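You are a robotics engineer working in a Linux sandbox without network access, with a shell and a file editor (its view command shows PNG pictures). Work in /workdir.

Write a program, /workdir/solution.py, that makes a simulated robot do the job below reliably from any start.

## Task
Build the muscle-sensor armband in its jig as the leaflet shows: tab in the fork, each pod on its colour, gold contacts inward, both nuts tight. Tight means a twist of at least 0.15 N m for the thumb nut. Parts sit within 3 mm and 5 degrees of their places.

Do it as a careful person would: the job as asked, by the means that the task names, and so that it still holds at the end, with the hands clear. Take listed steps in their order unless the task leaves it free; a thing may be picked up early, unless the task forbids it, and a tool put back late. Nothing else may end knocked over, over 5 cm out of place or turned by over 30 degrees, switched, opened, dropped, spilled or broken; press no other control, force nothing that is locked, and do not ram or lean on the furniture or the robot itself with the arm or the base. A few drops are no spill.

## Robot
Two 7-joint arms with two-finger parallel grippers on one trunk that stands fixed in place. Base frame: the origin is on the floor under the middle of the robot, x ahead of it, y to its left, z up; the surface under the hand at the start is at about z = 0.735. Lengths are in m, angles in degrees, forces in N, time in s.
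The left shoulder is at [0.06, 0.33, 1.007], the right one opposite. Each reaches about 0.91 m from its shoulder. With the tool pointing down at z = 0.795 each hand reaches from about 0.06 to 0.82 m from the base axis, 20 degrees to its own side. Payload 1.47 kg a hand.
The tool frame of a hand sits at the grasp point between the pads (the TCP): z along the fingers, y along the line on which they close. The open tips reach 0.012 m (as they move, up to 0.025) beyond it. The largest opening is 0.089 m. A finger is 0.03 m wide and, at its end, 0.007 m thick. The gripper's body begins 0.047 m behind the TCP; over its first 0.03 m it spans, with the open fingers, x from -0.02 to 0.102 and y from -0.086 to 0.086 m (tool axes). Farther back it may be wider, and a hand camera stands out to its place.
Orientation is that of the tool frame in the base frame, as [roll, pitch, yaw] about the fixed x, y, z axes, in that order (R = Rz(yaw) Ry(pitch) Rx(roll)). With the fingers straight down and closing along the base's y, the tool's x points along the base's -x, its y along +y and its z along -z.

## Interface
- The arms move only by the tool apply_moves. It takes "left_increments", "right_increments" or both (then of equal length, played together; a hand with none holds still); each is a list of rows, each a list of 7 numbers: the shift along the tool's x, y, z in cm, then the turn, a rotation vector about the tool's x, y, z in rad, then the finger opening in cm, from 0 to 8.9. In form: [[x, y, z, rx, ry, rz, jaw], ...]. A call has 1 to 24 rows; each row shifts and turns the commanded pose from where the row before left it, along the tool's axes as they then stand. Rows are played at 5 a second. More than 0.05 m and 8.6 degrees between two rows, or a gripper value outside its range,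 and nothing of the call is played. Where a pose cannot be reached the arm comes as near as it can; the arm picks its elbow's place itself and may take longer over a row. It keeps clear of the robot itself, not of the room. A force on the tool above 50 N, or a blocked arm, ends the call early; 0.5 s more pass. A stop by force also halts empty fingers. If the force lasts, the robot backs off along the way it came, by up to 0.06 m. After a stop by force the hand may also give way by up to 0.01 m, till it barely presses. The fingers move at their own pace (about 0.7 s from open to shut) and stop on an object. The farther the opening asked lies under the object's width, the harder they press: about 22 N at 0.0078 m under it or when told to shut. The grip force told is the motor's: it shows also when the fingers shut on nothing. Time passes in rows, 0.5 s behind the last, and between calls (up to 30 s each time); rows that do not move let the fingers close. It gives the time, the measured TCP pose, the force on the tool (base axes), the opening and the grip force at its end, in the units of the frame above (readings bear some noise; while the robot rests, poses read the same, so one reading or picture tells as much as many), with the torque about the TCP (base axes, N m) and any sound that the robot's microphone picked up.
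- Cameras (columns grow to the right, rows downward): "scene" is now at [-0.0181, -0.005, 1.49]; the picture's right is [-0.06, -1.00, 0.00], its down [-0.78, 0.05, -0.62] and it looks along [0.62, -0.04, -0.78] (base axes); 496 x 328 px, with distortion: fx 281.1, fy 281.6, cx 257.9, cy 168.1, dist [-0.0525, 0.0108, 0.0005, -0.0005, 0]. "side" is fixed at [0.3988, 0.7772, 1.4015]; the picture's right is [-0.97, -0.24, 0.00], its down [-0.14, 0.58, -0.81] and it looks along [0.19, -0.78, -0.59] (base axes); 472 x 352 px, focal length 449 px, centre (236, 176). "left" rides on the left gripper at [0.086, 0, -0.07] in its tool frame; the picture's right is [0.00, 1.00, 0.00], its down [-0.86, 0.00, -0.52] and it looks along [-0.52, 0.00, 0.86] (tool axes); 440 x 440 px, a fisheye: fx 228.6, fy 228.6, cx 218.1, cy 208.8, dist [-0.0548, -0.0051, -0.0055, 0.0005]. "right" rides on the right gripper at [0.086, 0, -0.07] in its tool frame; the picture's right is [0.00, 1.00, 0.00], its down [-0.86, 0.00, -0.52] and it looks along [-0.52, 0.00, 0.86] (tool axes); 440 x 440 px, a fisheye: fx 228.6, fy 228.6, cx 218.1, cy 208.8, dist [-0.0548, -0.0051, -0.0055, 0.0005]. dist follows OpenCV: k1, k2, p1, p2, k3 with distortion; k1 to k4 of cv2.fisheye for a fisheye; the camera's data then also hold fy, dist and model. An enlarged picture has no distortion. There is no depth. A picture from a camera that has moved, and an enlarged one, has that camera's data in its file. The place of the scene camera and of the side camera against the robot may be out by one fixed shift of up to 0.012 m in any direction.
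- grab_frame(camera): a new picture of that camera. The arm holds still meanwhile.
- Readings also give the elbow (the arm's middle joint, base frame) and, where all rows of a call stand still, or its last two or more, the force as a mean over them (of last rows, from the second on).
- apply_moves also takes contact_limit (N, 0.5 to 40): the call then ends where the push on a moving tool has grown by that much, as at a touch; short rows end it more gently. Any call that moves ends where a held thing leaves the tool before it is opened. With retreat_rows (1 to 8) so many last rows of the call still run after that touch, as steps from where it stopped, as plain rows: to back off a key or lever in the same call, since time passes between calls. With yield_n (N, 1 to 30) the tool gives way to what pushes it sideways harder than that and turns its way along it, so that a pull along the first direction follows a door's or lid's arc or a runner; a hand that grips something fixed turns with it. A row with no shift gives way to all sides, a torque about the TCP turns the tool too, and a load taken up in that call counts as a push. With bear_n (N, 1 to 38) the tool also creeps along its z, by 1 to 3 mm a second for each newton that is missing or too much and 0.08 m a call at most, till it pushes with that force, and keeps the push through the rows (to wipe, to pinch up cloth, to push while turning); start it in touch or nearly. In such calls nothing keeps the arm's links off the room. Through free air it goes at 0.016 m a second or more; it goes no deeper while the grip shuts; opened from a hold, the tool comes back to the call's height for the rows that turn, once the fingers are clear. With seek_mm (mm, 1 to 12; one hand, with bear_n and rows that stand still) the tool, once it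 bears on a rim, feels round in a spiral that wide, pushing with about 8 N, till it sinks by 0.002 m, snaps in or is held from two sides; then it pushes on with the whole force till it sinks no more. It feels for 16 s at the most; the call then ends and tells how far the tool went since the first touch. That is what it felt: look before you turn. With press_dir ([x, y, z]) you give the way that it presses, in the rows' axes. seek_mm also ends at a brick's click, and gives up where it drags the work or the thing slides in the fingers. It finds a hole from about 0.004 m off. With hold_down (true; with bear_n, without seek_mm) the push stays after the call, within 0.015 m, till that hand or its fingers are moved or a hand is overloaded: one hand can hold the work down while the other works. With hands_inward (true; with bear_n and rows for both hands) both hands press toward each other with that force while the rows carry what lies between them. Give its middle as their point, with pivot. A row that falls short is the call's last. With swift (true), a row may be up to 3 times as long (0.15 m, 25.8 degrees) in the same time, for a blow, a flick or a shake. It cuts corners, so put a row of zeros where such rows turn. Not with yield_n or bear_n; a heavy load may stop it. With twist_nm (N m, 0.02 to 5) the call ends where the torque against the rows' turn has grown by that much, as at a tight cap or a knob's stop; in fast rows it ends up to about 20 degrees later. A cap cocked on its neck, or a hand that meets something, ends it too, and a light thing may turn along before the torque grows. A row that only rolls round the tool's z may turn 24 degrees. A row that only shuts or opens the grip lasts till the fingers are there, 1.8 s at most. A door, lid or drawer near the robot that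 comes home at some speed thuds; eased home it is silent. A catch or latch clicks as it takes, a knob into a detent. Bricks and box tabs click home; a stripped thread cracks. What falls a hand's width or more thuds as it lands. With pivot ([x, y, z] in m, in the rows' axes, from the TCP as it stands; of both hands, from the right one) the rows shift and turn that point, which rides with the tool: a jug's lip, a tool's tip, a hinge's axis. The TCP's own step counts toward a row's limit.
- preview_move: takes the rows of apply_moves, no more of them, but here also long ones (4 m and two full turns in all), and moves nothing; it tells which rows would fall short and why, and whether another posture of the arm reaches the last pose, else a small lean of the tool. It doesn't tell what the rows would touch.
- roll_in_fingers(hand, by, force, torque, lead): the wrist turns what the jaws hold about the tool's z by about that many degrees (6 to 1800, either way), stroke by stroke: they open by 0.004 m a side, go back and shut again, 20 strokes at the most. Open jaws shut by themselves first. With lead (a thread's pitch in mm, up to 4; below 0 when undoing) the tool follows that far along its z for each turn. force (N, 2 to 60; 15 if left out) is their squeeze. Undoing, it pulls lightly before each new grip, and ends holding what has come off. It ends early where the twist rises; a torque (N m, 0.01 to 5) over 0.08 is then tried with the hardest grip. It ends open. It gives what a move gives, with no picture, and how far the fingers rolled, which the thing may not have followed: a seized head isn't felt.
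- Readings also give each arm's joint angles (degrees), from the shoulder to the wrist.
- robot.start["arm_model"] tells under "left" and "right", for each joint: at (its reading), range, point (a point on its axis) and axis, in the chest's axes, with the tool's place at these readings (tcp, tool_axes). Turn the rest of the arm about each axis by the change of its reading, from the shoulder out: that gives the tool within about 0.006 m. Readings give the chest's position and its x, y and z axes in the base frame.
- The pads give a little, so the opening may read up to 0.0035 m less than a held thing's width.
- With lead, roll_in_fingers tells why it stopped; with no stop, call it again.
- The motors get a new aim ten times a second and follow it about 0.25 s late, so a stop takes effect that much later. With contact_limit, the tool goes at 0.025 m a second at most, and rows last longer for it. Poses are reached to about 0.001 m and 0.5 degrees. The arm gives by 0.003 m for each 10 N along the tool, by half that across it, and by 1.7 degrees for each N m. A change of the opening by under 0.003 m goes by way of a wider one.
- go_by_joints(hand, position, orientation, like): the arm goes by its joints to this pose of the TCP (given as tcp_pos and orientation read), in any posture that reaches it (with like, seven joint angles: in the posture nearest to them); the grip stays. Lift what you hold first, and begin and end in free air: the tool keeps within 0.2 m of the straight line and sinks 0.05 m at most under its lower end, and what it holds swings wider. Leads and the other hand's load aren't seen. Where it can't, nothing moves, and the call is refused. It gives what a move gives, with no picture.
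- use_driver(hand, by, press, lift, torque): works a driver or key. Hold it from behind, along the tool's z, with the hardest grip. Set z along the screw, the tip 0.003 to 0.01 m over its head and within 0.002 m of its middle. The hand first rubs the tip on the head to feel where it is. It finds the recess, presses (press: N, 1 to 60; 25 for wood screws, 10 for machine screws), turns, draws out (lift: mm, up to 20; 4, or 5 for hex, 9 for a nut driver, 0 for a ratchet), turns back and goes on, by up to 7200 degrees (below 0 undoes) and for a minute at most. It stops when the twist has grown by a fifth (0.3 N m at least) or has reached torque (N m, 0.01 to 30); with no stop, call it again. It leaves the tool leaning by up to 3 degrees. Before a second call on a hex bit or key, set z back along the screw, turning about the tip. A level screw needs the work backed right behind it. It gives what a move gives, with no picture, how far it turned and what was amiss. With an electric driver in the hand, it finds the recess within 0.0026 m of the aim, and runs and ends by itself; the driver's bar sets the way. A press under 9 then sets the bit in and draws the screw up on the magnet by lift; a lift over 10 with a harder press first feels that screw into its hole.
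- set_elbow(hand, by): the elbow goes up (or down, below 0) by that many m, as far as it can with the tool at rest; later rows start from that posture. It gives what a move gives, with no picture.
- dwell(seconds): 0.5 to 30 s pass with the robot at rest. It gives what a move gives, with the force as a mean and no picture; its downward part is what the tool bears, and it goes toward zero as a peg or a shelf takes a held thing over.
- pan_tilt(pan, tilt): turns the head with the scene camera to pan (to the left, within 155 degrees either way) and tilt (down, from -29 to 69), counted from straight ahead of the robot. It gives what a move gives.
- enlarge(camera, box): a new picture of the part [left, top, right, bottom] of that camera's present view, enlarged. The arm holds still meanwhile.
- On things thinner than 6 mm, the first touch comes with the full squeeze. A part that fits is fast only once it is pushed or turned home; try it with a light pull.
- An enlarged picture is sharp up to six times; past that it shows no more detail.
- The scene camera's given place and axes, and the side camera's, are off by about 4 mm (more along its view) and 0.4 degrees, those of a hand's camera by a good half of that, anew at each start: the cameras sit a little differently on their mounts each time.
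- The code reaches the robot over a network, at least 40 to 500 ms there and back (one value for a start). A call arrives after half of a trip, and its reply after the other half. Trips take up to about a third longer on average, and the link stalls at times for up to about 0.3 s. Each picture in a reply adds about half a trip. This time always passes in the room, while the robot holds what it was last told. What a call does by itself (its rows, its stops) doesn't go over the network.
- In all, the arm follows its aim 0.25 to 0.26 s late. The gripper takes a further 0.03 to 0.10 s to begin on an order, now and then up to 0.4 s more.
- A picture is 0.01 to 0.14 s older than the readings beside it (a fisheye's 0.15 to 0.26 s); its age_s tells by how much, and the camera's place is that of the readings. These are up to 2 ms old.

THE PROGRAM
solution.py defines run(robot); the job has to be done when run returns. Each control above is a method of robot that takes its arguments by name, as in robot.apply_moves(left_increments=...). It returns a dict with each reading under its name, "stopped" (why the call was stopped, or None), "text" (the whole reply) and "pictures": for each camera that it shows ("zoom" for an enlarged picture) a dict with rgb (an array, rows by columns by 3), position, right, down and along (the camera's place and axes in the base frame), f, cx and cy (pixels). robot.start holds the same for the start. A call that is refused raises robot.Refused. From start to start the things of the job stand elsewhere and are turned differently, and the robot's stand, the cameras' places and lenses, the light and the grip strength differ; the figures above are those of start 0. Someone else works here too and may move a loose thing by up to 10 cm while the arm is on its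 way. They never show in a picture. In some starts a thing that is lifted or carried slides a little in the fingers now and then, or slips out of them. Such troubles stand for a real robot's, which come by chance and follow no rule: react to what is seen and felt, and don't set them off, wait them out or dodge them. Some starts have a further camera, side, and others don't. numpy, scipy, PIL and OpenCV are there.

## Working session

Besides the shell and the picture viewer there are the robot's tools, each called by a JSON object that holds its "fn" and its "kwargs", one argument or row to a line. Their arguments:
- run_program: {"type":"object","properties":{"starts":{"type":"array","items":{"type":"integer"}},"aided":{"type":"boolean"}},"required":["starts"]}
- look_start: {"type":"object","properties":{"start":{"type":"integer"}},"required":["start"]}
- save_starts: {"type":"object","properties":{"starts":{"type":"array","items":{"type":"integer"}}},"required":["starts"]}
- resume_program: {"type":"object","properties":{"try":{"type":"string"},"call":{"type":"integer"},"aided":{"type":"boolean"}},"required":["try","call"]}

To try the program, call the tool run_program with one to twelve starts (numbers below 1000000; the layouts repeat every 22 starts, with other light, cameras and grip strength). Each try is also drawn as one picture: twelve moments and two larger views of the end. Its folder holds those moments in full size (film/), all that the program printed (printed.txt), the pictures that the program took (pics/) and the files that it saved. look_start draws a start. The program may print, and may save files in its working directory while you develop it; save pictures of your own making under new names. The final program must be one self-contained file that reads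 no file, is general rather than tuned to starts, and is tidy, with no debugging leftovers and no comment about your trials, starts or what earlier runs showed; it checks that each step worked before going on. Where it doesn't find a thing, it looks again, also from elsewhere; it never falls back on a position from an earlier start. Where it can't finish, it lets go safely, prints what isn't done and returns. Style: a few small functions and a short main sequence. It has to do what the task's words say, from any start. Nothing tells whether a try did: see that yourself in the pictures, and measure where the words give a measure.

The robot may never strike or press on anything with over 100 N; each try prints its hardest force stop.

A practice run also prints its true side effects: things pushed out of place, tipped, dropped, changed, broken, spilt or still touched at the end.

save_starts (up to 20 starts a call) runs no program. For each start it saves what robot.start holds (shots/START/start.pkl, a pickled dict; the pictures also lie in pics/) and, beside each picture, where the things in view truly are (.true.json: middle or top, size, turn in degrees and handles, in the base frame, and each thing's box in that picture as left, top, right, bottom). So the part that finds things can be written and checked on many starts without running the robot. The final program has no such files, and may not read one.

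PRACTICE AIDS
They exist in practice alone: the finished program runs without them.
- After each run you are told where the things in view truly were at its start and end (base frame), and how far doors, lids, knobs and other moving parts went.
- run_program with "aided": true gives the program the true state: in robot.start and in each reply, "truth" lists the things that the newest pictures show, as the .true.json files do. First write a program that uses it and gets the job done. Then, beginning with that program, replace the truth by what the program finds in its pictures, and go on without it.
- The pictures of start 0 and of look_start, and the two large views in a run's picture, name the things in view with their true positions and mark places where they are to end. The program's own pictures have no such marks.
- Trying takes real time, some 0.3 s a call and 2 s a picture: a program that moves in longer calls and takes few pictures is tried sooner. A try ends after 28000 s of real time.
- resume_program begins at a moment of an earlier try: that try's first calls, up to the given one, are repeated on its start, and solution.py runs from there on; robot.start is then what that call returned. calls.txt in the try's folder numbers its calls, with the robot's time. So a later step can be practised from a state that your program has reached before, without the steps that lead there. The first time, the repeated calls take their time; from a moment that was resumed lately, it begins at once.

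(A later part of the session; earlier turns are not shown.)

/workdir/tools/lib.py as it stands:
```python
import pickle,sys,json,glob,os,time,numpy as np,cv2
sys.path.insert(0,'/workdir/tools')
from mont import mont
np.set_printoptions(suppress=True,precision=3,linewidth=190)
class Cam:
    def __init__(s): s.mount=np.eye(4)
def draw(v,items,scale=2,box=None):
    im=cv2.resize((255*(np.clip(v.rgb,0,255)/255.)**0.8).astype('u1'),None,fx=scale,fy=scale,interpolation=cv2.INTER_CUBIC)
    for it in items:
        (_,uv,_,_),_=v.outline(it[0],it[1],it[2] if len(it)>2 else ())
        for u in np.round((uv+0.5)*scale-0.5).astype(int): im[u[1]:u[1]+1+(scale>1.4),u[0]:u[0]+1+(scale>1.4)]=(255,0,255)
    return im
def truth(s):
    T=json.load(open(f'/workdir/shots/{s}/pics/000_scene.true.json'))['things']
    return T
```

```bash
cd /workdir; ls v | head -80; ls runs; ls runs/006_start0 runs/006_start0/*/ | head -60; cat solution.py; cat tools/prep.py tools/t9.py; cat tools/mont.py
```

```text
a.png
b.png
g1.pkl
g2.pkl
o.txt
o1.txt
o2.txt
prep.pkl
s0.png
s1.png
s10.png
s2.png
s3.png
s4.png
s5.png
s6.png
s7.png
s8.png
s9.png
002_start0
003_start0
004_start0
005_start0
006_start0
006_start1
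006_start10
006_start2
006_start3
006_start4
006_start5
006_start6
006_start7
006_start8
006_start9
runs/006_start0:
calls.txt
film
film.png
pics
printed.txt
solution.py
tiles.pkl

runs/006_start0/film/:
00_0s.png
01_0s.png
02_7s.png
03_7s.png
04_7s.png
05_7s.png
06_7s.png
07_7s.png
08_7s.png
09_7s.png
10_10s.png
11_10s.png

runs/006_start0/pics/:
000_left.json
000_left.png
000_right.json
000_right.png
000_scene.json
000_scene.png
000_side.json
000_side.png
005_scene.json
005_scene.png
006_zoom.json
006_zoom.png
007_zoom.json
007_zoom.png
008_zoom.json
008_zoom.png
009_zoom.json
009_zoom.png
010_zoom.json
010_zoom.png
011_zoom.json
011_zoom.png
import time, pickle
import numpy as np, cv2
from scipy.spatial.transform import Rotation as Rot

def down(yaw, tilt=0.0):
    """tool x horizontal direction = yaw (deg); tilt about tool y"""
    c, s = np.cos(np.radians(yaw)), np.sin(np.radians(yaw))
    R = np.array([[c, s, 0], [s, -c, 0], [0, 0, -1.0]])
    return R @ Rot.from_euler('y', tilt, degrees=True).as_matrix()

class Bot:
    def __init__(s, robot):
        s.r = robot; s.last = robot.start; s.jaw = {'left': 8.9, 'right': 8.9}; s.log = []
    def pose(s, h):
        return np.array(s.last[h + '_tcp_pos']), Rot.from_euler('xyz', s.last[h + '_orientation'], degrees=True).as_matrix()
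    def rows(s, p0, R0, p1, R1, jaw, step=0.04, turn=8.0):
        rv = Rot.from_matrix(R0.T @ R1).as_rotvec()
        n = int(max(1, np.ceil(np.linalg.norm(p1 - p0) / step), np.ceil(np.degrees(np.linalg.norm(rv)) / turn)))
        out = []; R = R0
        for i in range(n):
            out.append([*(R.T @ (p1 - p0) / n * 100), *(rv / n), jaw])
            R = R @ Rot.from_rotvec(rv / n).as_matrix()
        return [[float(x) for x in r] for r in out]
    def move(s, h, p, R=None, jaw=None, step=0.04, **kw):
        p0, R0 = s.pose(h)
        if R is None: R = R0
        if jaw is not None: s.jaw[h] = jaw
        rows = s.rows(p0, R0, np.array(p, float), R, s.jaw[h], step)
        for i in range(0, len(rows), 24):
            t = time.time()
            s.last = s.r.apply_moves(**{h + '_increments': rows[i:i + 24]}, **kw)
            q, Q = s.pose(h)
            print('move', h, len(rows), 'err mm', np.round((q - p) * 1000, 1), 'deg', np.round(Rot.from_matrix(Q @ R.T).as_rotvec(degrees=True), 2), 'F', s.last[h+'_force'], 'gap', s.last[h+'_finger_gap'], s.last[h+'_grasp_force'], 'q', s.last[h + '_joint angles'], s.last['stopped'], list(s.last['pictures']), 't %.1f' % s.last['time_s'], 'real %.1f' % (time.time() - t))
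        return s.last
    def zoom(s, h, X, half, tag=''):
        """enlarged picture of hand camera h round world point X, half size in m"""
        if h in ('left', 'right'):
            p, R = s.pose(h)
            C = p + R @ [0.086, 0, -0.07]
            A = R @ np.array([[0, 1, 0], [-0.8562, 0, -0.5166], [-0.5166, 0, 0.8562]]).T
            c = s.r.start['pictures'][h]
            d = A.T @ (np.array(X) - C)
            th = np.arctan2(np.hypot(d[0], d[1]), d[2])
            k = c['dist']; r = th * (1 + k[0] * th**2 + k[1] * th**4 + k[2] * th**6 + k[3] * th**8)
            u = np.array([c['cx'], c['cy']]) + c['f'] * r * d[:2] / max(np.hypot(d[0], d[1]), 1e-9)
            w = c['f'] * half / np.linalg.norm(d)
        box = [int(u[0] - w), int(u[1] - w), int(u[0] + w), int(u[1] + w)]
        t = time.time()
        r = s.r.enlarge(camera=h, box=box)
        z = r['pictures']['zoom']
        print('zoom', tag, box, r['text'], {k: v for k, v in z.items() if k != 'rgb'}, z['rgb'].shape, 'real %.1f' % (time.time() - t))
        s.log.append(dict(tag=tag, hand=h, pose=s.pose(h), pic=z, X=X))
        return z
    def save(s, name='log.pkl'):
        pickle.dump(s.log, open(name, 'wb'))
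    def joints(s, h, p, R, like=None):
        t = time.time()
        kw = dict(like=like) if like is not None else {}
        try:
            s.last = s.r.go_by_joints(hand=h, position=[float(x) for x in p], orientation=[float(x) for x in Rot.from_matrix(R).as_euler('xyz', degrees=True)], **kw)
        except s.r.Refused as e:
            print('REFUSED', e); return False
        q, Q = s.pose(h)
        print('joints', h, 'err mm', np.round((q - p) * 1000, 1), 'deg', np.round(Rot.from_matrix(Q @ R.T).as_rotvec(degrees=True), 2), 'q', s.last[h + '_joint angles'], s.last['stopped'], 't %.1f' % s.last['time_s'], 'real %.1f' % (time.time() - t))
        return True
    def view(s, h, X, yaw, dist=0.2, tilt=0.0, off=0.0):
        R = down(yaw, tilt)
        a = np.radians(31.1 + off)
        d = R @ [-np.sin(a), 0, np.cos(a)]
        C = np.array(X) - d * dist
        return C - R @ [0.086, 0, -0.07], R
def turn(v):
    return cv2.Rodrigues(np.asarray(v, float))[0]

def rotvec(R):
    return Rot.from_matrix(R).as_rotvec()

class Kin:
    def __init__(self, start, name):
        m = start['arm_model'][name]
        A, o = np.array(start['chest axes']).T, np.array(start['chest position'])
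        self.at = np.radians(m['at'])
        self.range = np.radians(m['range'])
        self.points = np.array(m['point']) @ A.T + o
        self.axes = np.array(m['axis']) @ A.T
        self.axes /= np.linalg.norm(self.axes, axis=1)[:, None]
        self.tcp = A @ m['tcp'] + o
        self.tool = A @ np.array(m['tool_axes']).T
        self.shoulder = self.points[0]
        self.side = 1 if name == 'left' else -1
    def forward(self, q):
        R, t, points, axes = np.eye(3), np.zeros(3), [], []
        for a, p, d in zip(self.axes, self.points, q - self.at):
            points.append(R @ p + t); axes.append(R @ a)
            R = R @ turn(a * d)
            t = points[-1] - R @ p
        return R @ self.tcp + t, R @ self.tool, np.array(points), np.array(axes)
    def solve(self, p, R, q, free):
        q = q.copy()
        for _ in range(40):
            p1, R1, points, axes = self.forward(q)
            e = np.r_[p - p1, 0.3 * rotvec(R @ R1.T)]
            n = np.linalg.norm(e)
            if n < 2e-4:
                return q
            J = np.c_[np.cross(axes, p1 - points), 0.3 * axes].T[:, free]
            d = J.T @ np.linalg.solve(J @ J.T + (1e-6 + 0.02 * n * n) * np.eye(6), e)
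            q[free] += d * min(1, 0.5 / np.abs(d).max())
        return None
    def posture(self, p, R, swivels=(0, 25, -25, 50, -50)):
        d = p - 0.2 * R[:, 2] - self.shoulder
        az = np.arctan2(d[1], d[0])
        for sw in np.radians(swivels):
            q = np.radians([0, 25., 0, 95, 0, 60, 0]); q[2] = sw; q[0] = -self.side * az
            R1 = self.forward(q)[1]
            Rr = R1.T @ R
            q[6] = -self.side*np.arctan2(Rr[1, 0] - Rr[0, 1], Rr[0, 0] + Rr[1, 1])
            q = self.solve(p, R, q, [0, 1, 3, 4, 5, 6])
            if q is None: 
                if sw == 0: return None
                continue
            q = (q + np.pi) % (2 * np.pi) - np.pi
            if np.all(q > self.range[:, 0] + 0.08) and np.all(q < self.range[:, 1] - 0.08):
                return q
        return None
def run(robot):
    b = Bot(robot)
    K={h:Kin(robot.start,h) for h in ('left','right')}
    def go(h,p,R):
        p=np.array(p,float); q=K[h].posture(p,R)
        return b.joints(h,p,R,[float(x) for x in np.degrees(q)])
    t0=time.time()
    go('left',[0.30,0.45,1.02],down(220))
    go('right',[0.30,-0.40,1.02],down(140))
    r=robot.pan_tilt(pan=6,tilt=49)
    out={'start':robot.start,'tiles':[]}
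    pic=robot.grab_frame(camera='scene')['pictures']['scene']; out['scene']=pic
    f=pic['f']; w=496/1000*f; h=324/1000*f
    for j in (-0.5,0.5):
        for i in (-1,0,1):
            cx=pic['cx']+i*w*0.85; cy=pic['cy']+j*h*0.8
            t=time.time()
            z=robot.enlarge(camera='scene',box=[int(cx-w/2),int(cy-h/2),int(cx+w/2),int(cy+h/2)])['pictures']['zoom']; out['tiles'].append(z)
            print(z['f'],z['cx'],z['cy'],z['rgb'].shape,time.time()-t)
    pickle.dump(out,open('tiles.pkl','wb'))
    print('real',time.time()-t0,time.time())
# calibrated scene views (mount from the true part places) for offline work
exec(open('tools/lib.py').read())
for f in ('a_geometry','b_vision'): exec(open(f'src/{f}.py').read())
names='red orange yellow green blue purple white black'.split()
S={c:pod_shape(c) for c in names}; S.update(ring=pod_ring_shape(),top=top_ring_shape(),nut=nut_shape(),jig=jig_shape(),leaf=leaflet_shape())
I=[np.eye(3)]
out={}
for s in range(11):
    d=pickle.load(open(f'runs/006_start{s}/tiles.pkl','rb')); v=stitch(Cam(),d['tiles']); T=truth(s)
    p=next(likely_places(v,S['jig']))
    Js,m,g=locate(v,S['jig'],[pose([*p[:2],TABLE+h],about(Z,a)) for h in (-0.016,0,0.016) for a in (-90,)],0.06,(0.02,0.02,0.4,5),tries=2)
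    eye=v.pose[:3,3]; J=pose(eye+(Js[:3,3]-eye)*(TABLE-eye[2])/(Js[2,3]-eye[2]),about(Z,-90))
    v.camera.mount=inv(v.told)@J@inv(Js)@v.pose
    e=[locate(v,S['nut'],[pose([*t['centre'][:2],TABLE])],0.03,(0.02,1e-4,0.01,10))[0][:3,3]-[*t['centre'][:2],TABLE] for t in T if t['name']=='thumb nut']
    e=np.mean(e,0); J=pose(-e)@J; v.camera.mount=inv(v.told)@J@inv(Js)@v.told
    P={}
    for c,t in zip(names,[t for t in T if t['name']=='sensor pod']):
        if t['tilt']==0: P[c]=pose([*t['centre'][:2],t['foot_top_z'][0]],about(Z,t['yaw']+180))@pose([0,0.001,0])
    p=d['scene']; K=np.array([[p['f'],0,p['cx']],[0,p['fy'],p['cy']],[0,0,1]]); K2=np.array([[600,0,350],[0,600,400],[0,0,1]])
    w=View(v.camera,v.told,600,(350,400),cv2.remap(p['rgb'],*cv2.initUndistortRectifyMap(K,p['dist'],None,K2,(700,600),cv2.CV_32FC1),cv2.INTER_CUBIC))
    L=locate(w,S['leaf'],[J@pose([0,0.16,0],about(Z,a)) for a in range(-10,11,2)],0.08,(0.02,1e-4,0.2,5),tries=2)[0]
    out[s]=dict(mount=v.camera.mount,J=J,L=L,P=P); print(s,J[:3,3],v.camera.mount[:3,3]*1000)
pickle.dump(out,open('v/prep.pkl','wb'))
exec(open('tools/lib.py').read())
for f in ('a_geometry','b_vision'): exec(open(f'src/{f}.py').read())
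R=pickle.load(open('v/prep.pkl','rb')); ims=[]
for c,ss in (('white',(1,4,5,7,8,6)),('black',(1,4,7,9)),('purple',(5,)),('orange',(8,))):
  sh=pod_shape(c)
  for s in ss:
    d=pickle.load(open(f'runs/006_start{s}/tiles.pkl','rb')); v=stitch(Cam(),d['tiles']); v.camera.mount=R[s]['mount']
    T,m,g=locate(v,sh,[R[s]['P'][c]],0.003,(0.02,1e-4,0.01,10))
    w=v.crop(carry(T,sh.middle),0.032,5000); im=cv2.resize(np.clip(w.rgb,0,255).astype('u1'),None,fx=4,fy=4,interpolation=cv2.INTER_CUBIC); ov=im.copy()
    (_,uv,n,l),(st,col,area)=w.outline(sh,T); off,clear=w.nearest_edges(uv,n,2); e=clear*np.exp(-(off/1.2)**2)
    for u,x in zip(np.round((uv+.5)*4-.5).astype(int),e): cv2.circle(ov,tuple(map(int,u)),1,(int(255*(1-x)),int(255*x),0),-1)
    tint=w.colours(st[None])[0,np.arange(len(st)),col]
    print(c,s,round(m),round(g,2),np.average(e,weights=l).round(2),tint[col!=10].mean().round(2),tint[col==10].mean().round(2))
    ims+= [im,ov]
mont(ims,'v/a.png',6,1,False)
import sys
from PIL import Image, ImageDraw
def mont(files, out, cols=3, scale=1.0, label=True):
    ims=[Image.open(f).convert('RGB') if isinstance(f,str) else Image.fromarray(f) for f in files]
    ims=[i.resize((int(i.width*scale),int(i.height*scale)),Image.LANCZOS) for i in ims]
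    w=max(i.width for i in ims); h=max(i.height for i in ims)
    rows=(len(ims)+cols-1)//cols
    M=Image.new('RGB',(w*cols,h*rows))
    for k,i in enumerate(ims):
        M.paste(i,((k%cols)*w,(k//cols)*h))
        if label:
            t=files[k] if isinstance(files[k],str) else str(k)
            ImageDraw.Draw(M).text(((k%cols)*w+2,(k//cols)*h+2),t[-34:],fill=(255,255,0))
    M.save(out)
if __name__=='__main__':
    mont(sys.argv[4:],sys.argv[1],int(sys.argv[2]),float(sys.argv[3]))
```

View /workdir/start0/pics/000_scene.png

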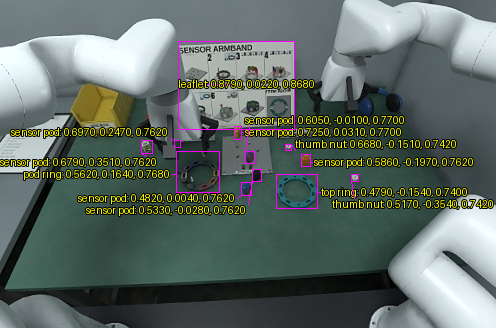

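```bash
cd /workdir; python3 -c "
import pickle,numpy as np
s=pickle.load(open('shots/0/start.pkl','rb'))
print(s.keys())
print(s['arm_model'])
print(s['text'][:1500])
for k,p in s['pictures'].items(): print(k,{a:b for a,b in p.items() if a!='rgb'})
"; python3 -c "
import json
for t in json.load(open('/workdir/shots/0/pics/000_scene.true.json'))['things']: print(t)
"
```

```text
dict_keys(['stopped', 'text', 'time_s', 'left_tcp_pos', 'left_orientation', 'left_force', 'left_torque', 'left_finger_gap', 'left_grasp_force', 'left_joint angles', 'left_elbow', 'right_tcp_pos', 'right_orientation', 'right_force', 'right_torque', 'right_finger_gap', 'right_grasp_force', 'right_joint angles', 'right_elbow', 'chest position', 'chest axes', 'head pan, tilt', 'pictures', 'arm_model'])
{'left': {'at': [39.91, -10.43, -12.86, 121.83, -2.48, 68.36, -151.81], 'range': [[-175.0, 175.0], [-116.0, 118.0], [-175.0, 175.0], [-3.0, 181.0], [-175.0, 175.0], [-95.0, 178.0], [-175.0, 175.0]], 'point': [[0.06, 0.33, 0.0], [0.06, 0.33, 0.0], [0.0193, 0.364, 0.2882], [0.0654, 0.3407, 0.2974], [0.3728, 0.1799, 0.2431], [0.3728, 0.1799, 0.2431], [0.4398, 0.144, 0.1461]], 'axis': [[0.0, 0.0, -1.0], [0.6415, 0.7671, 0.0], [0.1389, -0.1161, -0.9835], [0.4576, 0.8883, -0.0403], [-0.8194, 0.4389, 0.3687], [0.4721, 0.8815, 0.0], [0.0, 0.0, 1.0]], 'slides': [False, False, False, False, False, False, False], 'tcp': [0.4398, 0.144, -0.0037], 'tool_axes': [[-1.0, -0.0003, 0.0], [-0.0003, 1.0, 0.0], [0.0, 0.0, -1.0]]}, 'right': {'at': [-56.91, 39.29, 86.5, 99.59, -39.88, 80.38, -143.5], 'range': [[-175.0, 175.0], [-116.0, 118.0], [-175.0, 175.0], [-3.0, 181.0], [-175.0, 175.0], [-95.0, 178.0], [-175.0, 175.0]], 'point': [[0.06, -0.33, 0.0], [0.06, -0.33, 0.0], [0.1613, -0.4854, 0.2268], [0.2066, -0.4589, 0.2247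], [0.5155, -0.2919, 0.2262], [0.5155, -0.2919, 0.2262], [0.5766, -0.2467, 0.1292]], 'axis': [[0.0, 0.0, 1.0], [0.8378, 0.546, 0.0], [0.3458, -0.5305, 0.774], [-0.3707, 0.6805, 0.6321], [0.7923, 0.5868, -0.1671], [-0.5952, 0.8036, -0.0001], [0.0001, -0.0001, -1.0]], 'slides': [False, False, False, False, False, False, False], 'tcp': [0.5766, -0.2467, -0.0206], 'tool_axes': [[-1.0, -0.0004, -0.0001], [-0.0004, 1.0, -0.0001], [0.0001, -0.0001, -1.0]]}}
time_s: 0.0
left_tcp_pos: [0.4397, 0.1443, 1.0033]
left_orientation: [180.0, 0.0, -180.0]
left_force: [-0.5, -0.6, 0.3]
left_torque: [-0.02, -0.01, -0.03]
left_finger_gap: 0.0887
left_grasp_force: 0.1
left_joint angles: [39.9, -10.4, -12.9, 121.8, -2.5, 68.4, -151.8]
left_elbow: [0.0654, 0.342, 1.3006]
right_tcp_pos: [0.577, -0.2466, 0.9863]
right_orientation: [-180.0, 0.0, -180.0]
right_force: [0.0, 0.3, -0.9]
right_torque: [0.04, -0.02, -0.02]
right_finger_gap: 0.0887
right_grasp_force: 0.0
right_joint angles: [-56.9, 39.3, 86.5, 99.6, -39.9, 80.4, -143.5]
right_elbow: [0.2051, -0.4593, 1.2312]
chest position: [-0.0001, 0.0001, 1.0071]
chest axes: [[1.0, 0.0004, 0.0], [-0.0004, 1.0, 0.0], [0.0, 0.0, 1.0]]
head pan, tilt: [-3.4, 51.4]
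scene {'position': array([-0.0181, -0.005 ,  1.49  ]), 'right': array([-0.0589, -0.9983,  0.    ]), 'down': array([-0.7797,  0.046 , -0.6245]), 'along': array([ 0.6234, -0.0368, -0.781 ]), 'f': 281.1, 'cx': 257.9, 'cy': 168.1, 'fy': 281.6, 'dist': array([-0.0525,  0.0108,  0.0005, -0.0005,  0.    ]), 'model': 'radial', 'age_s': 0.027}
right {'position': array([ 0.4916, -0.2469,  1.0567]), 'right': array([-4.e-04,  1.e+00,  7.e-04]), 'down': array([ 8.562e-01, -1.000e-04,  5.168e-01]), 'along': array([ 5.168e-01,  8.000e-04, -8.562e-01]), 'f': 228.6, 'cx': 218.1, 'cy': 208.8, 'fy': 228.6, 'dist': array([-0.0548, -0.0051, -0.0055,  0.0005]), 'model': 'fisheye', 'age_s': 0.227}
left {'position': array([0.3542, 0.1435, 1.0738]), 'right': array([-2.e-04,  1.e+00,  7.e-04]), 'down': array([ 8.562e-01, -2.000e-04,  5.165e-01]), 'along': array([ 5.165e-01,  8.000e-04, -8.562e-01]), 'f': 228.6, 'cx': 218.1, 'cy': 208.8, 'fy': 228.6, 'dist': array([-0.0548, -0.0051, -0.0055,  0.0005]), 'model': 'fisheye', 'age_s': 0.193}
side {'position': array([0.3988, 0.7772, 1.4015]), 'right': array([-0.971 , -0.2391,  0.    ]), 'down': array([-0.1417,  0.5756, -0.8053]), 'along': array([ 0.1926, -0.782 , -0.5928]), 'f': 449.0, 'cx': 236.0, 'cy': 176.0, 'age_s': 0.02}
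{'name': 'pod ring', 'centre': [0.562, 0.164, 0.768], 'size': [0.124, 0.146, 0.065], 'yaw': 164.0, 'tilt': 0, 'foot_top_z': [0.735, 0.8], 'box': [176, 151, 219, 192]}
{'name': 'top ring', 'centre': [0.479, -0.154, 0.74], 'size': [0.124, 0.13, 0.01], 'yaw': -2.0, 'tilt': 0, 'foot_top_z': [0.735, 0.745], 'box': [276, 174, 317, 208]}
{'name': 'sensor pod', 'centre': [0.829, 0.368, 0.762], 'size': [0.026, 0.017, 0.054], 'yaw': 0.0, 'tilt': 0, 'foot_top_z': [0.735, 0.789]}
{'name': 'sensor pod', 'centre': [0.586, -0.197, 0.762], 'size': [0.026, 0.017, 0.054], 'yaw': -79.0, 'tilt': 0, 'foot_top_z': [0.735, 0.789], 'box': [301, 154, 310, 166]}
{'name': 'sensor pod', 'centre': [0.725, 0.031, 0.77], 'size': [0.026, 0.017, 0.054], 'yaw': -23.0, 'tilt': 0, 'foot_top_z': [0.743, 0.797], 'box': [234, 126, 241, 139]}
{'name': 'sensor pod', 'centre': [0.697, 0.247, 0.762], 'size': [0.026, 0.017, 0.054], 'yaw': 6.0, 'tilt': 0, 'foot_top_z': [0.735, 0.789], 'box': [174, 140, 180, 147]}
{'name': 'sensor pod', 'centre': [0.482, 0.004, 0.762], 'size': [0.026, 0.017, 0.054], 'yaw': 127.0, 'tilt': 0, 'foot_top_z': [0.735, 0.789], 'box': [241, 182, 251, 195]}
{'name': 'sensor pod', 'centre': [0.605, -0.01, 0.77], 'size': [0.026, 0.017, 0.054], 'yaw': 122.0, 'tilt': 0, 'foot_top_z': [0.743, 0.797], 'box': [245, 151, 254, 163]}
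{'name': 'sensor pod', 'centre': [0.679, 0.351, 0.762], 'size': [0.026, 0.017, 0.054], 'yaw': 114.0, 'tilt': 0, 'foot_top_z': [0.735, 0.789], 'box': [141, 140, 152, 153]}
{'name': 'sensor pod', 'centre': [0.533, -0.028, 0.762], 'size': [0.026, 0.017, 0.054], 'yaw': -73.0, 'tilt': 0, 'foot_top_z': [0.735, 0.789], 'box': [252, 169, 261, 181]}
{'name': 'thumb nut', 'centre': [0.668, -0.151, 0.742], 'size': [0.022, 0.021, 0.014], 'yaw': -87.0, 'tilt': 0, 'foot_top_z': [0.735, 0.749], 'box': [285, 144, 291, 150]}
{'name': 'thumb nut', 'centre': [0.517, -0.354, 0.742], 'size': [0.022, 0.021, 0.014], 'yaw': 28.0, 'tilt': 0, 'foot_top_z': [0.735, 0.749], 'box': [351, 174, 358, 181]}
{'name': 'leaflet', 'centre': [0.879, 0.022, 0.868], 'size': [0.42, 0.193, 0.265], 'yaw': -88.0, 'tilt': 0, 'foot_top_z': [0.735, 1.0], 'box': [178, 41, 294, 129]}
```

```bash
cd /workdir; python3 tools/mont.py v/a.png 2 0.5 v/s0.png v/s1.png v/s2.png v/s3.png v/s5.png v/s6.png v/s7.png v/s9.png; python3 -c "
from PIL import Image; print(Image.open('v/a.png').size)"; ls runs/005_start0/pics runs/004_start0/pics | head -120
```

```text
(2002, 1760)
runs/004_start0/pics:
000_left.json
000_left.png
000_right.json
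000_right.png
000_scene.json
000_scene.png
000_side.json
000_side.png
005_zoom.json
005_zoom.png
006_zoom.json
006_zoom.png
010_zoom.json
010_zoom.png
011_zoom.json
011_zoom.png
014_zoom.json
014_zoom.png
015_zoom.json
015_zoom.png
019_zoom.json
019_zoom.png
020_zoom.json
020_zoom.png
023_zoom.json
023_zoom.png
025_zoom.json
025_zoom.png
028_zoom.json
028_zoom.png
029_zoom.json
029_zoom.png
033_zoom.json
033_zoom.png
034_zoom.json
034_zoom.png
038_zoom.json
038_zoom.png
042_zoom.json
042_zoom.png
045_zoom.json
045_zoom.png
049_zoom.json
049_zoom.png
052_zoom.json
052_zoom.png
056_zoom.json
056_zoom.png
057_zoom.json
057_zoom.png
058_zoom.json
058_zoom.png
063_zoom.json
063_zoom.png
067_zoom.json
067_zoom.png
070_zoom.json
070_zoom.png
073_zoom.json
073_zoom.png
077_zoom.json
077_zoom.png
081_zoom.json
081_zoom.png
084_zoom.json
084_zoom.png
087_zoom.json
087_zoom.png
089_zoom.json
089_zoom.png
091_zoom.json
091_zoom.png
094_zoom.json
094_zoom.png
097_zoom.json
097_zoom.png
098_left.json
098_left.png
100_zoom.json
100_zoom.png
102_zoom.json
102_zoom.png

runs/005_start0/pics:
000_left.json
000_left.png
000_right.json
000_right.png
000_scene.json
000_scene.png
000_side.json
000_side.png
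007_scene.json
007_scene.png
014_zoom.json
014_zoom.png
027_zoom.json
027_zoom.png
031_zoom.json
031_zoom.png
034_zoom.json
034_zoom.png
038_zoom.json
038_zoom.png
042_zoom.json
042_zoom.png
043_zoom.json
043_zoom.png
045_zoom.json
045_zoom.png
048_zoom.json
048_zoom.png
049_zoom.json
049_zoom.png
051_zoom.json
051_zoom.png
060_zoom.json
060_zoom.png
063_zoom.json
```

View /workdir/v/a.png

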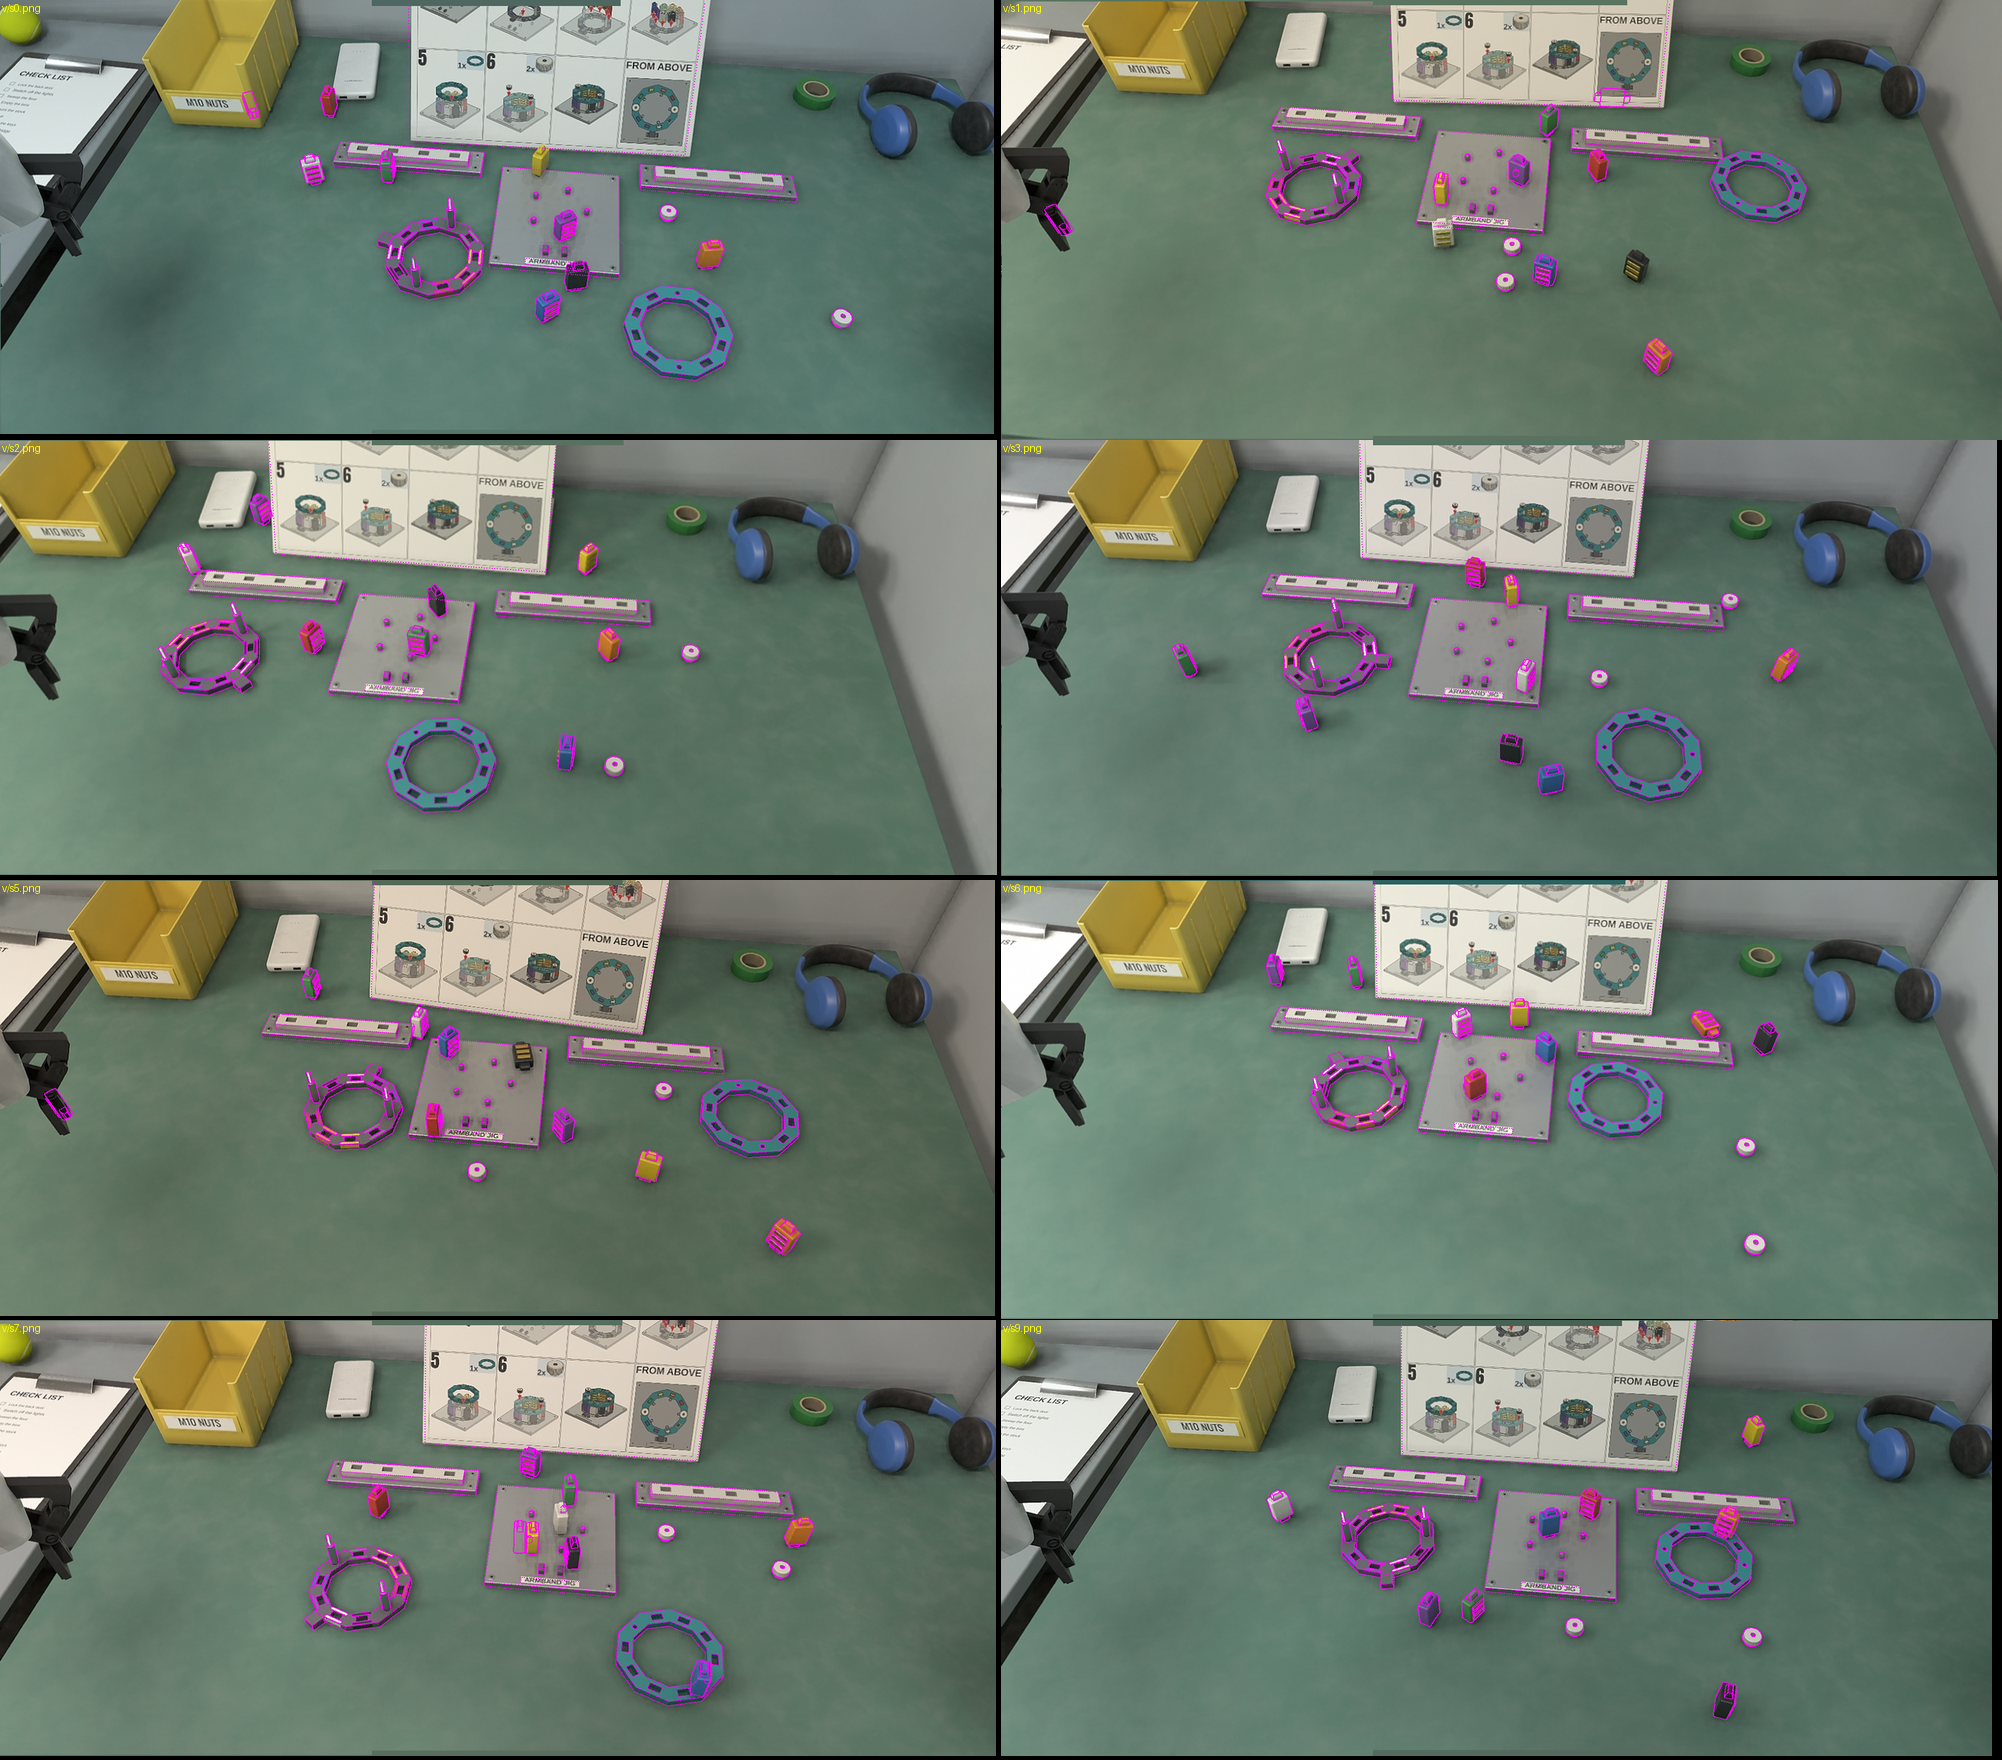

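```bash
cd /workdir; ls runs/005_start0/pics | grep png | tr '\n' ' '; grep -E "^zoom" runs/005_start0/printed.txt | cut -c1-60,200-420 | sed -e 's/array//g' | head -8;  grep -E "^zoom" -A3 runs/005_start0/printed.txt | head -12 | cut -c1-700; python3 tools/mont.py v/a.png 4 0.8 $(ls runs/005_start0/pics/*zoom.png | head -16)
```

```text
000_left.png 000_right.png 000_scene.png 000_side.png 007_scene.png 014_zoom.png 027_zoom.png 031_zoom.png 034_zoom.png 038_zoom.png 042_zoom.png 043_zoom.png 045_zoom.png 048_zoom.png 049_zoom.png 051_zoom.png 060_zoom.png 063_zoom.png 067_zoom.png 070_zoom.png zoom orange [167, 168, 270, 270] 4.07 times; it has an f, cx.8387,  0.5189]), 'along': ([-0.0973,  0.5097, -0.8549]), 'f': 929.5, 'cx': 217.8, 'cy': 174.8, 'age_s': 0.245} (440, 440, 3) real 1.6
zoom orange open [147, 182, 290, 325] 2.63 times; it has an 2,  0.8385,  0.5193]), 'along': ([-0.0975,  0.5101, -0.8545]), 'f': 600.9, 'cx': 218.4, 'cy': 77.8, 'age_s': 0.253} (440, 440, 3) real 1.5
zoom orange shut [147, 182, 290, 325] 2.63 times; it has an 2,  0.8385,  0.5193]), 'along': ([-0.0974,  0.5101, -0.8545]), 'f': 600.9, 'cx': 218.4, 'cy': 77.8, 'age_s': 0.229} (440, 440, 3) real 1.6
zoom orange up [145, 182, 288, 325] 2.63 times; it has an f,  0.8388,  0.5188]), 'along': ([-0.0976,  0.5095, -0.8549]), 'f': 600.9, 'cx': 225.3, 'cy': 77.6, 'age_s': 0.242} (440, 440, 3) real 1.6
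zoom orange up2 [145, 184, 292, 331] 2.52 times; it has an f032,  0.8547,  0.5192]), 'along': ([-0.001 ,  0.5192, -0.8547]), 'f': 575.0, 'cx': 218.4, 'cy': 69.5, 'age_s': 0.247} (440, 440, 3) real 1.6
zoom held side285 [175, 112, 258, 195] 4.78 times; it has an.0698,  0.9974]), 'along': ([ 0.2621, -0.9623, -0.0718]), 'f': 1092.6, 'cx': 228.1, 'cy': 505.7, 'age_s': 0.208} (440, 440, 3) real 1.9
zoom held wide285 [108, 96, 326, 314] 1.62 times; it has an 0698,  0.9974]), 'along': ([ 0.2621, -0.9623, -0.0717]), 'f': 370.8, 'cx': 222.5, 'cy': 229.4, 'age_s': 0.191} (440, 440, 3) real 1.8
zoom held side330 [175, 112, 258, 195] 4.78 times; it has an.0698,  0.9974]), 'along': ([ 0.2622, -0.9623, -0.0718]), 'f': 1092.6, 'cx': 228.1, 'cy': 505.7, 'age_s': 0.205} (440, 440, 3) real 1.7
zoom orange [167, 168, 270, 270] 4.07 times; it has an f, cx and cy of its own {'position': array([ 0.6032, -0.2821,  0.8916]), 'right': array([-0.9814, -0.1917, -0.0027]), 'down': array([-0.1652,  0.8387,  0.5189]), 'along': array([-0.0973,  0.5097, -0.8549]), 'f': 929.5, 'cx': 217.8, 'cy': 174.8, 'age_s': 0.245} (440, 440, 3) real 1.6
   rel [0, 0, 0, 0, 0, 0, 4.0] 1 [0.5867, -0.1976, 0.8213] [-179.8, 0.1, -78.9] [0.1, -0.1, 0.5] 0.0399 0.0 27.8 None
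   dwell [0.5867, -0.1976, 0.8213] [-179.8, 0.1, -78.9] [-1.1, -0.1, -0.3] [-0.01, -0.01, -0.01] 0.0399 0.0 29.1
   rel [0.05, 0, 0, 0, 0, 0, 4.0] 1 [0.5865, -0.1973, 0.8203] [-179.8, 0.1, -78.9] [-0.9, 0.8, -0.4] 0.0399 0.1 30.1 None
--
zoom orange open [147, 182, 290, 325] 2.63 times; it has an f, cx and cy of its own {'position': array([ 0.6033, -0.282 ,  0.8645]), 'right': array([-0.9814, -0.1918, -0.0026]), 'down': array([-0.1652,  0.8385,  0.5193]), 'along': array([-0.0975,  0.5101, -0.8545]), 'f': 600.9, 'cx': 218.4, 'cy': 77.8, 'age_s': 0.253} (440, 440, 3) real 1.5
   rel [0, 0, 0, 0, 0, 0, 0.8] 1 [0.5866, -0.1974, 0.7944] [-179.8, 0.1, -78.9] [0.5, -0.4, 0.1] 0.017 17.9 40.3 None
   dwell [0.5866, -0.1974, 0.7944] [-179.8, 0.1, -78.9] [-0.4, 0.3, 0.3] [-0.01, -0.02, -0.03] 0.017 17.7 41.6
zoom orange shut [147, 182, 290, 325] 2.63 times; it has an f, cx and cy of its own {'position': array([ 0.6033, -0.282 ,  0.8645]), 'right': array([-0.9814, -0.1917, -0.0026]), 'down': array([-0.1652,  0.8385,  0.5193]), 'along': array([-0.0974,  0.5101, -0.8545]), 'f': 600.9, 'cx': 218.4, 'cy': 77.8, 'age_s': 0.229} (440, 440, 3) real 1.6
   rel [0, 0, -2.5, 0, 0, 0, 0.8] 4 [0.5853, -0.1978, 0.8945] [-179.9, 0.1, -78.9] [0.9, -0.6, -0.5] 0.017 17.8 43.7 None
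   dwell [0.5855, -0.1976, 0.8946] [-179.8, 0.1, -78.9] [-0.5, 0.5, -0.6] [0.01, 0.0, 0.02] 0.017 17.8 45.0
zoom orange up [145, 182, 288, 325] 2.63 times; it has an f, cx and cy of its own {'position': array([ 0.6021, -0.2821,  0.965 ]), 'right': array([-0.9814, -0.1919, -0.0023]), 'down': array([-0.1652,  0.8388,  0.5188]), 'along': array([-0.0976,  0.5095, -0.8549]), 'f': 600.9, 'cx': 225.3, 'cy': 77.6, 'age_s': 0.242} (440, 440, 3) real 1.6
```

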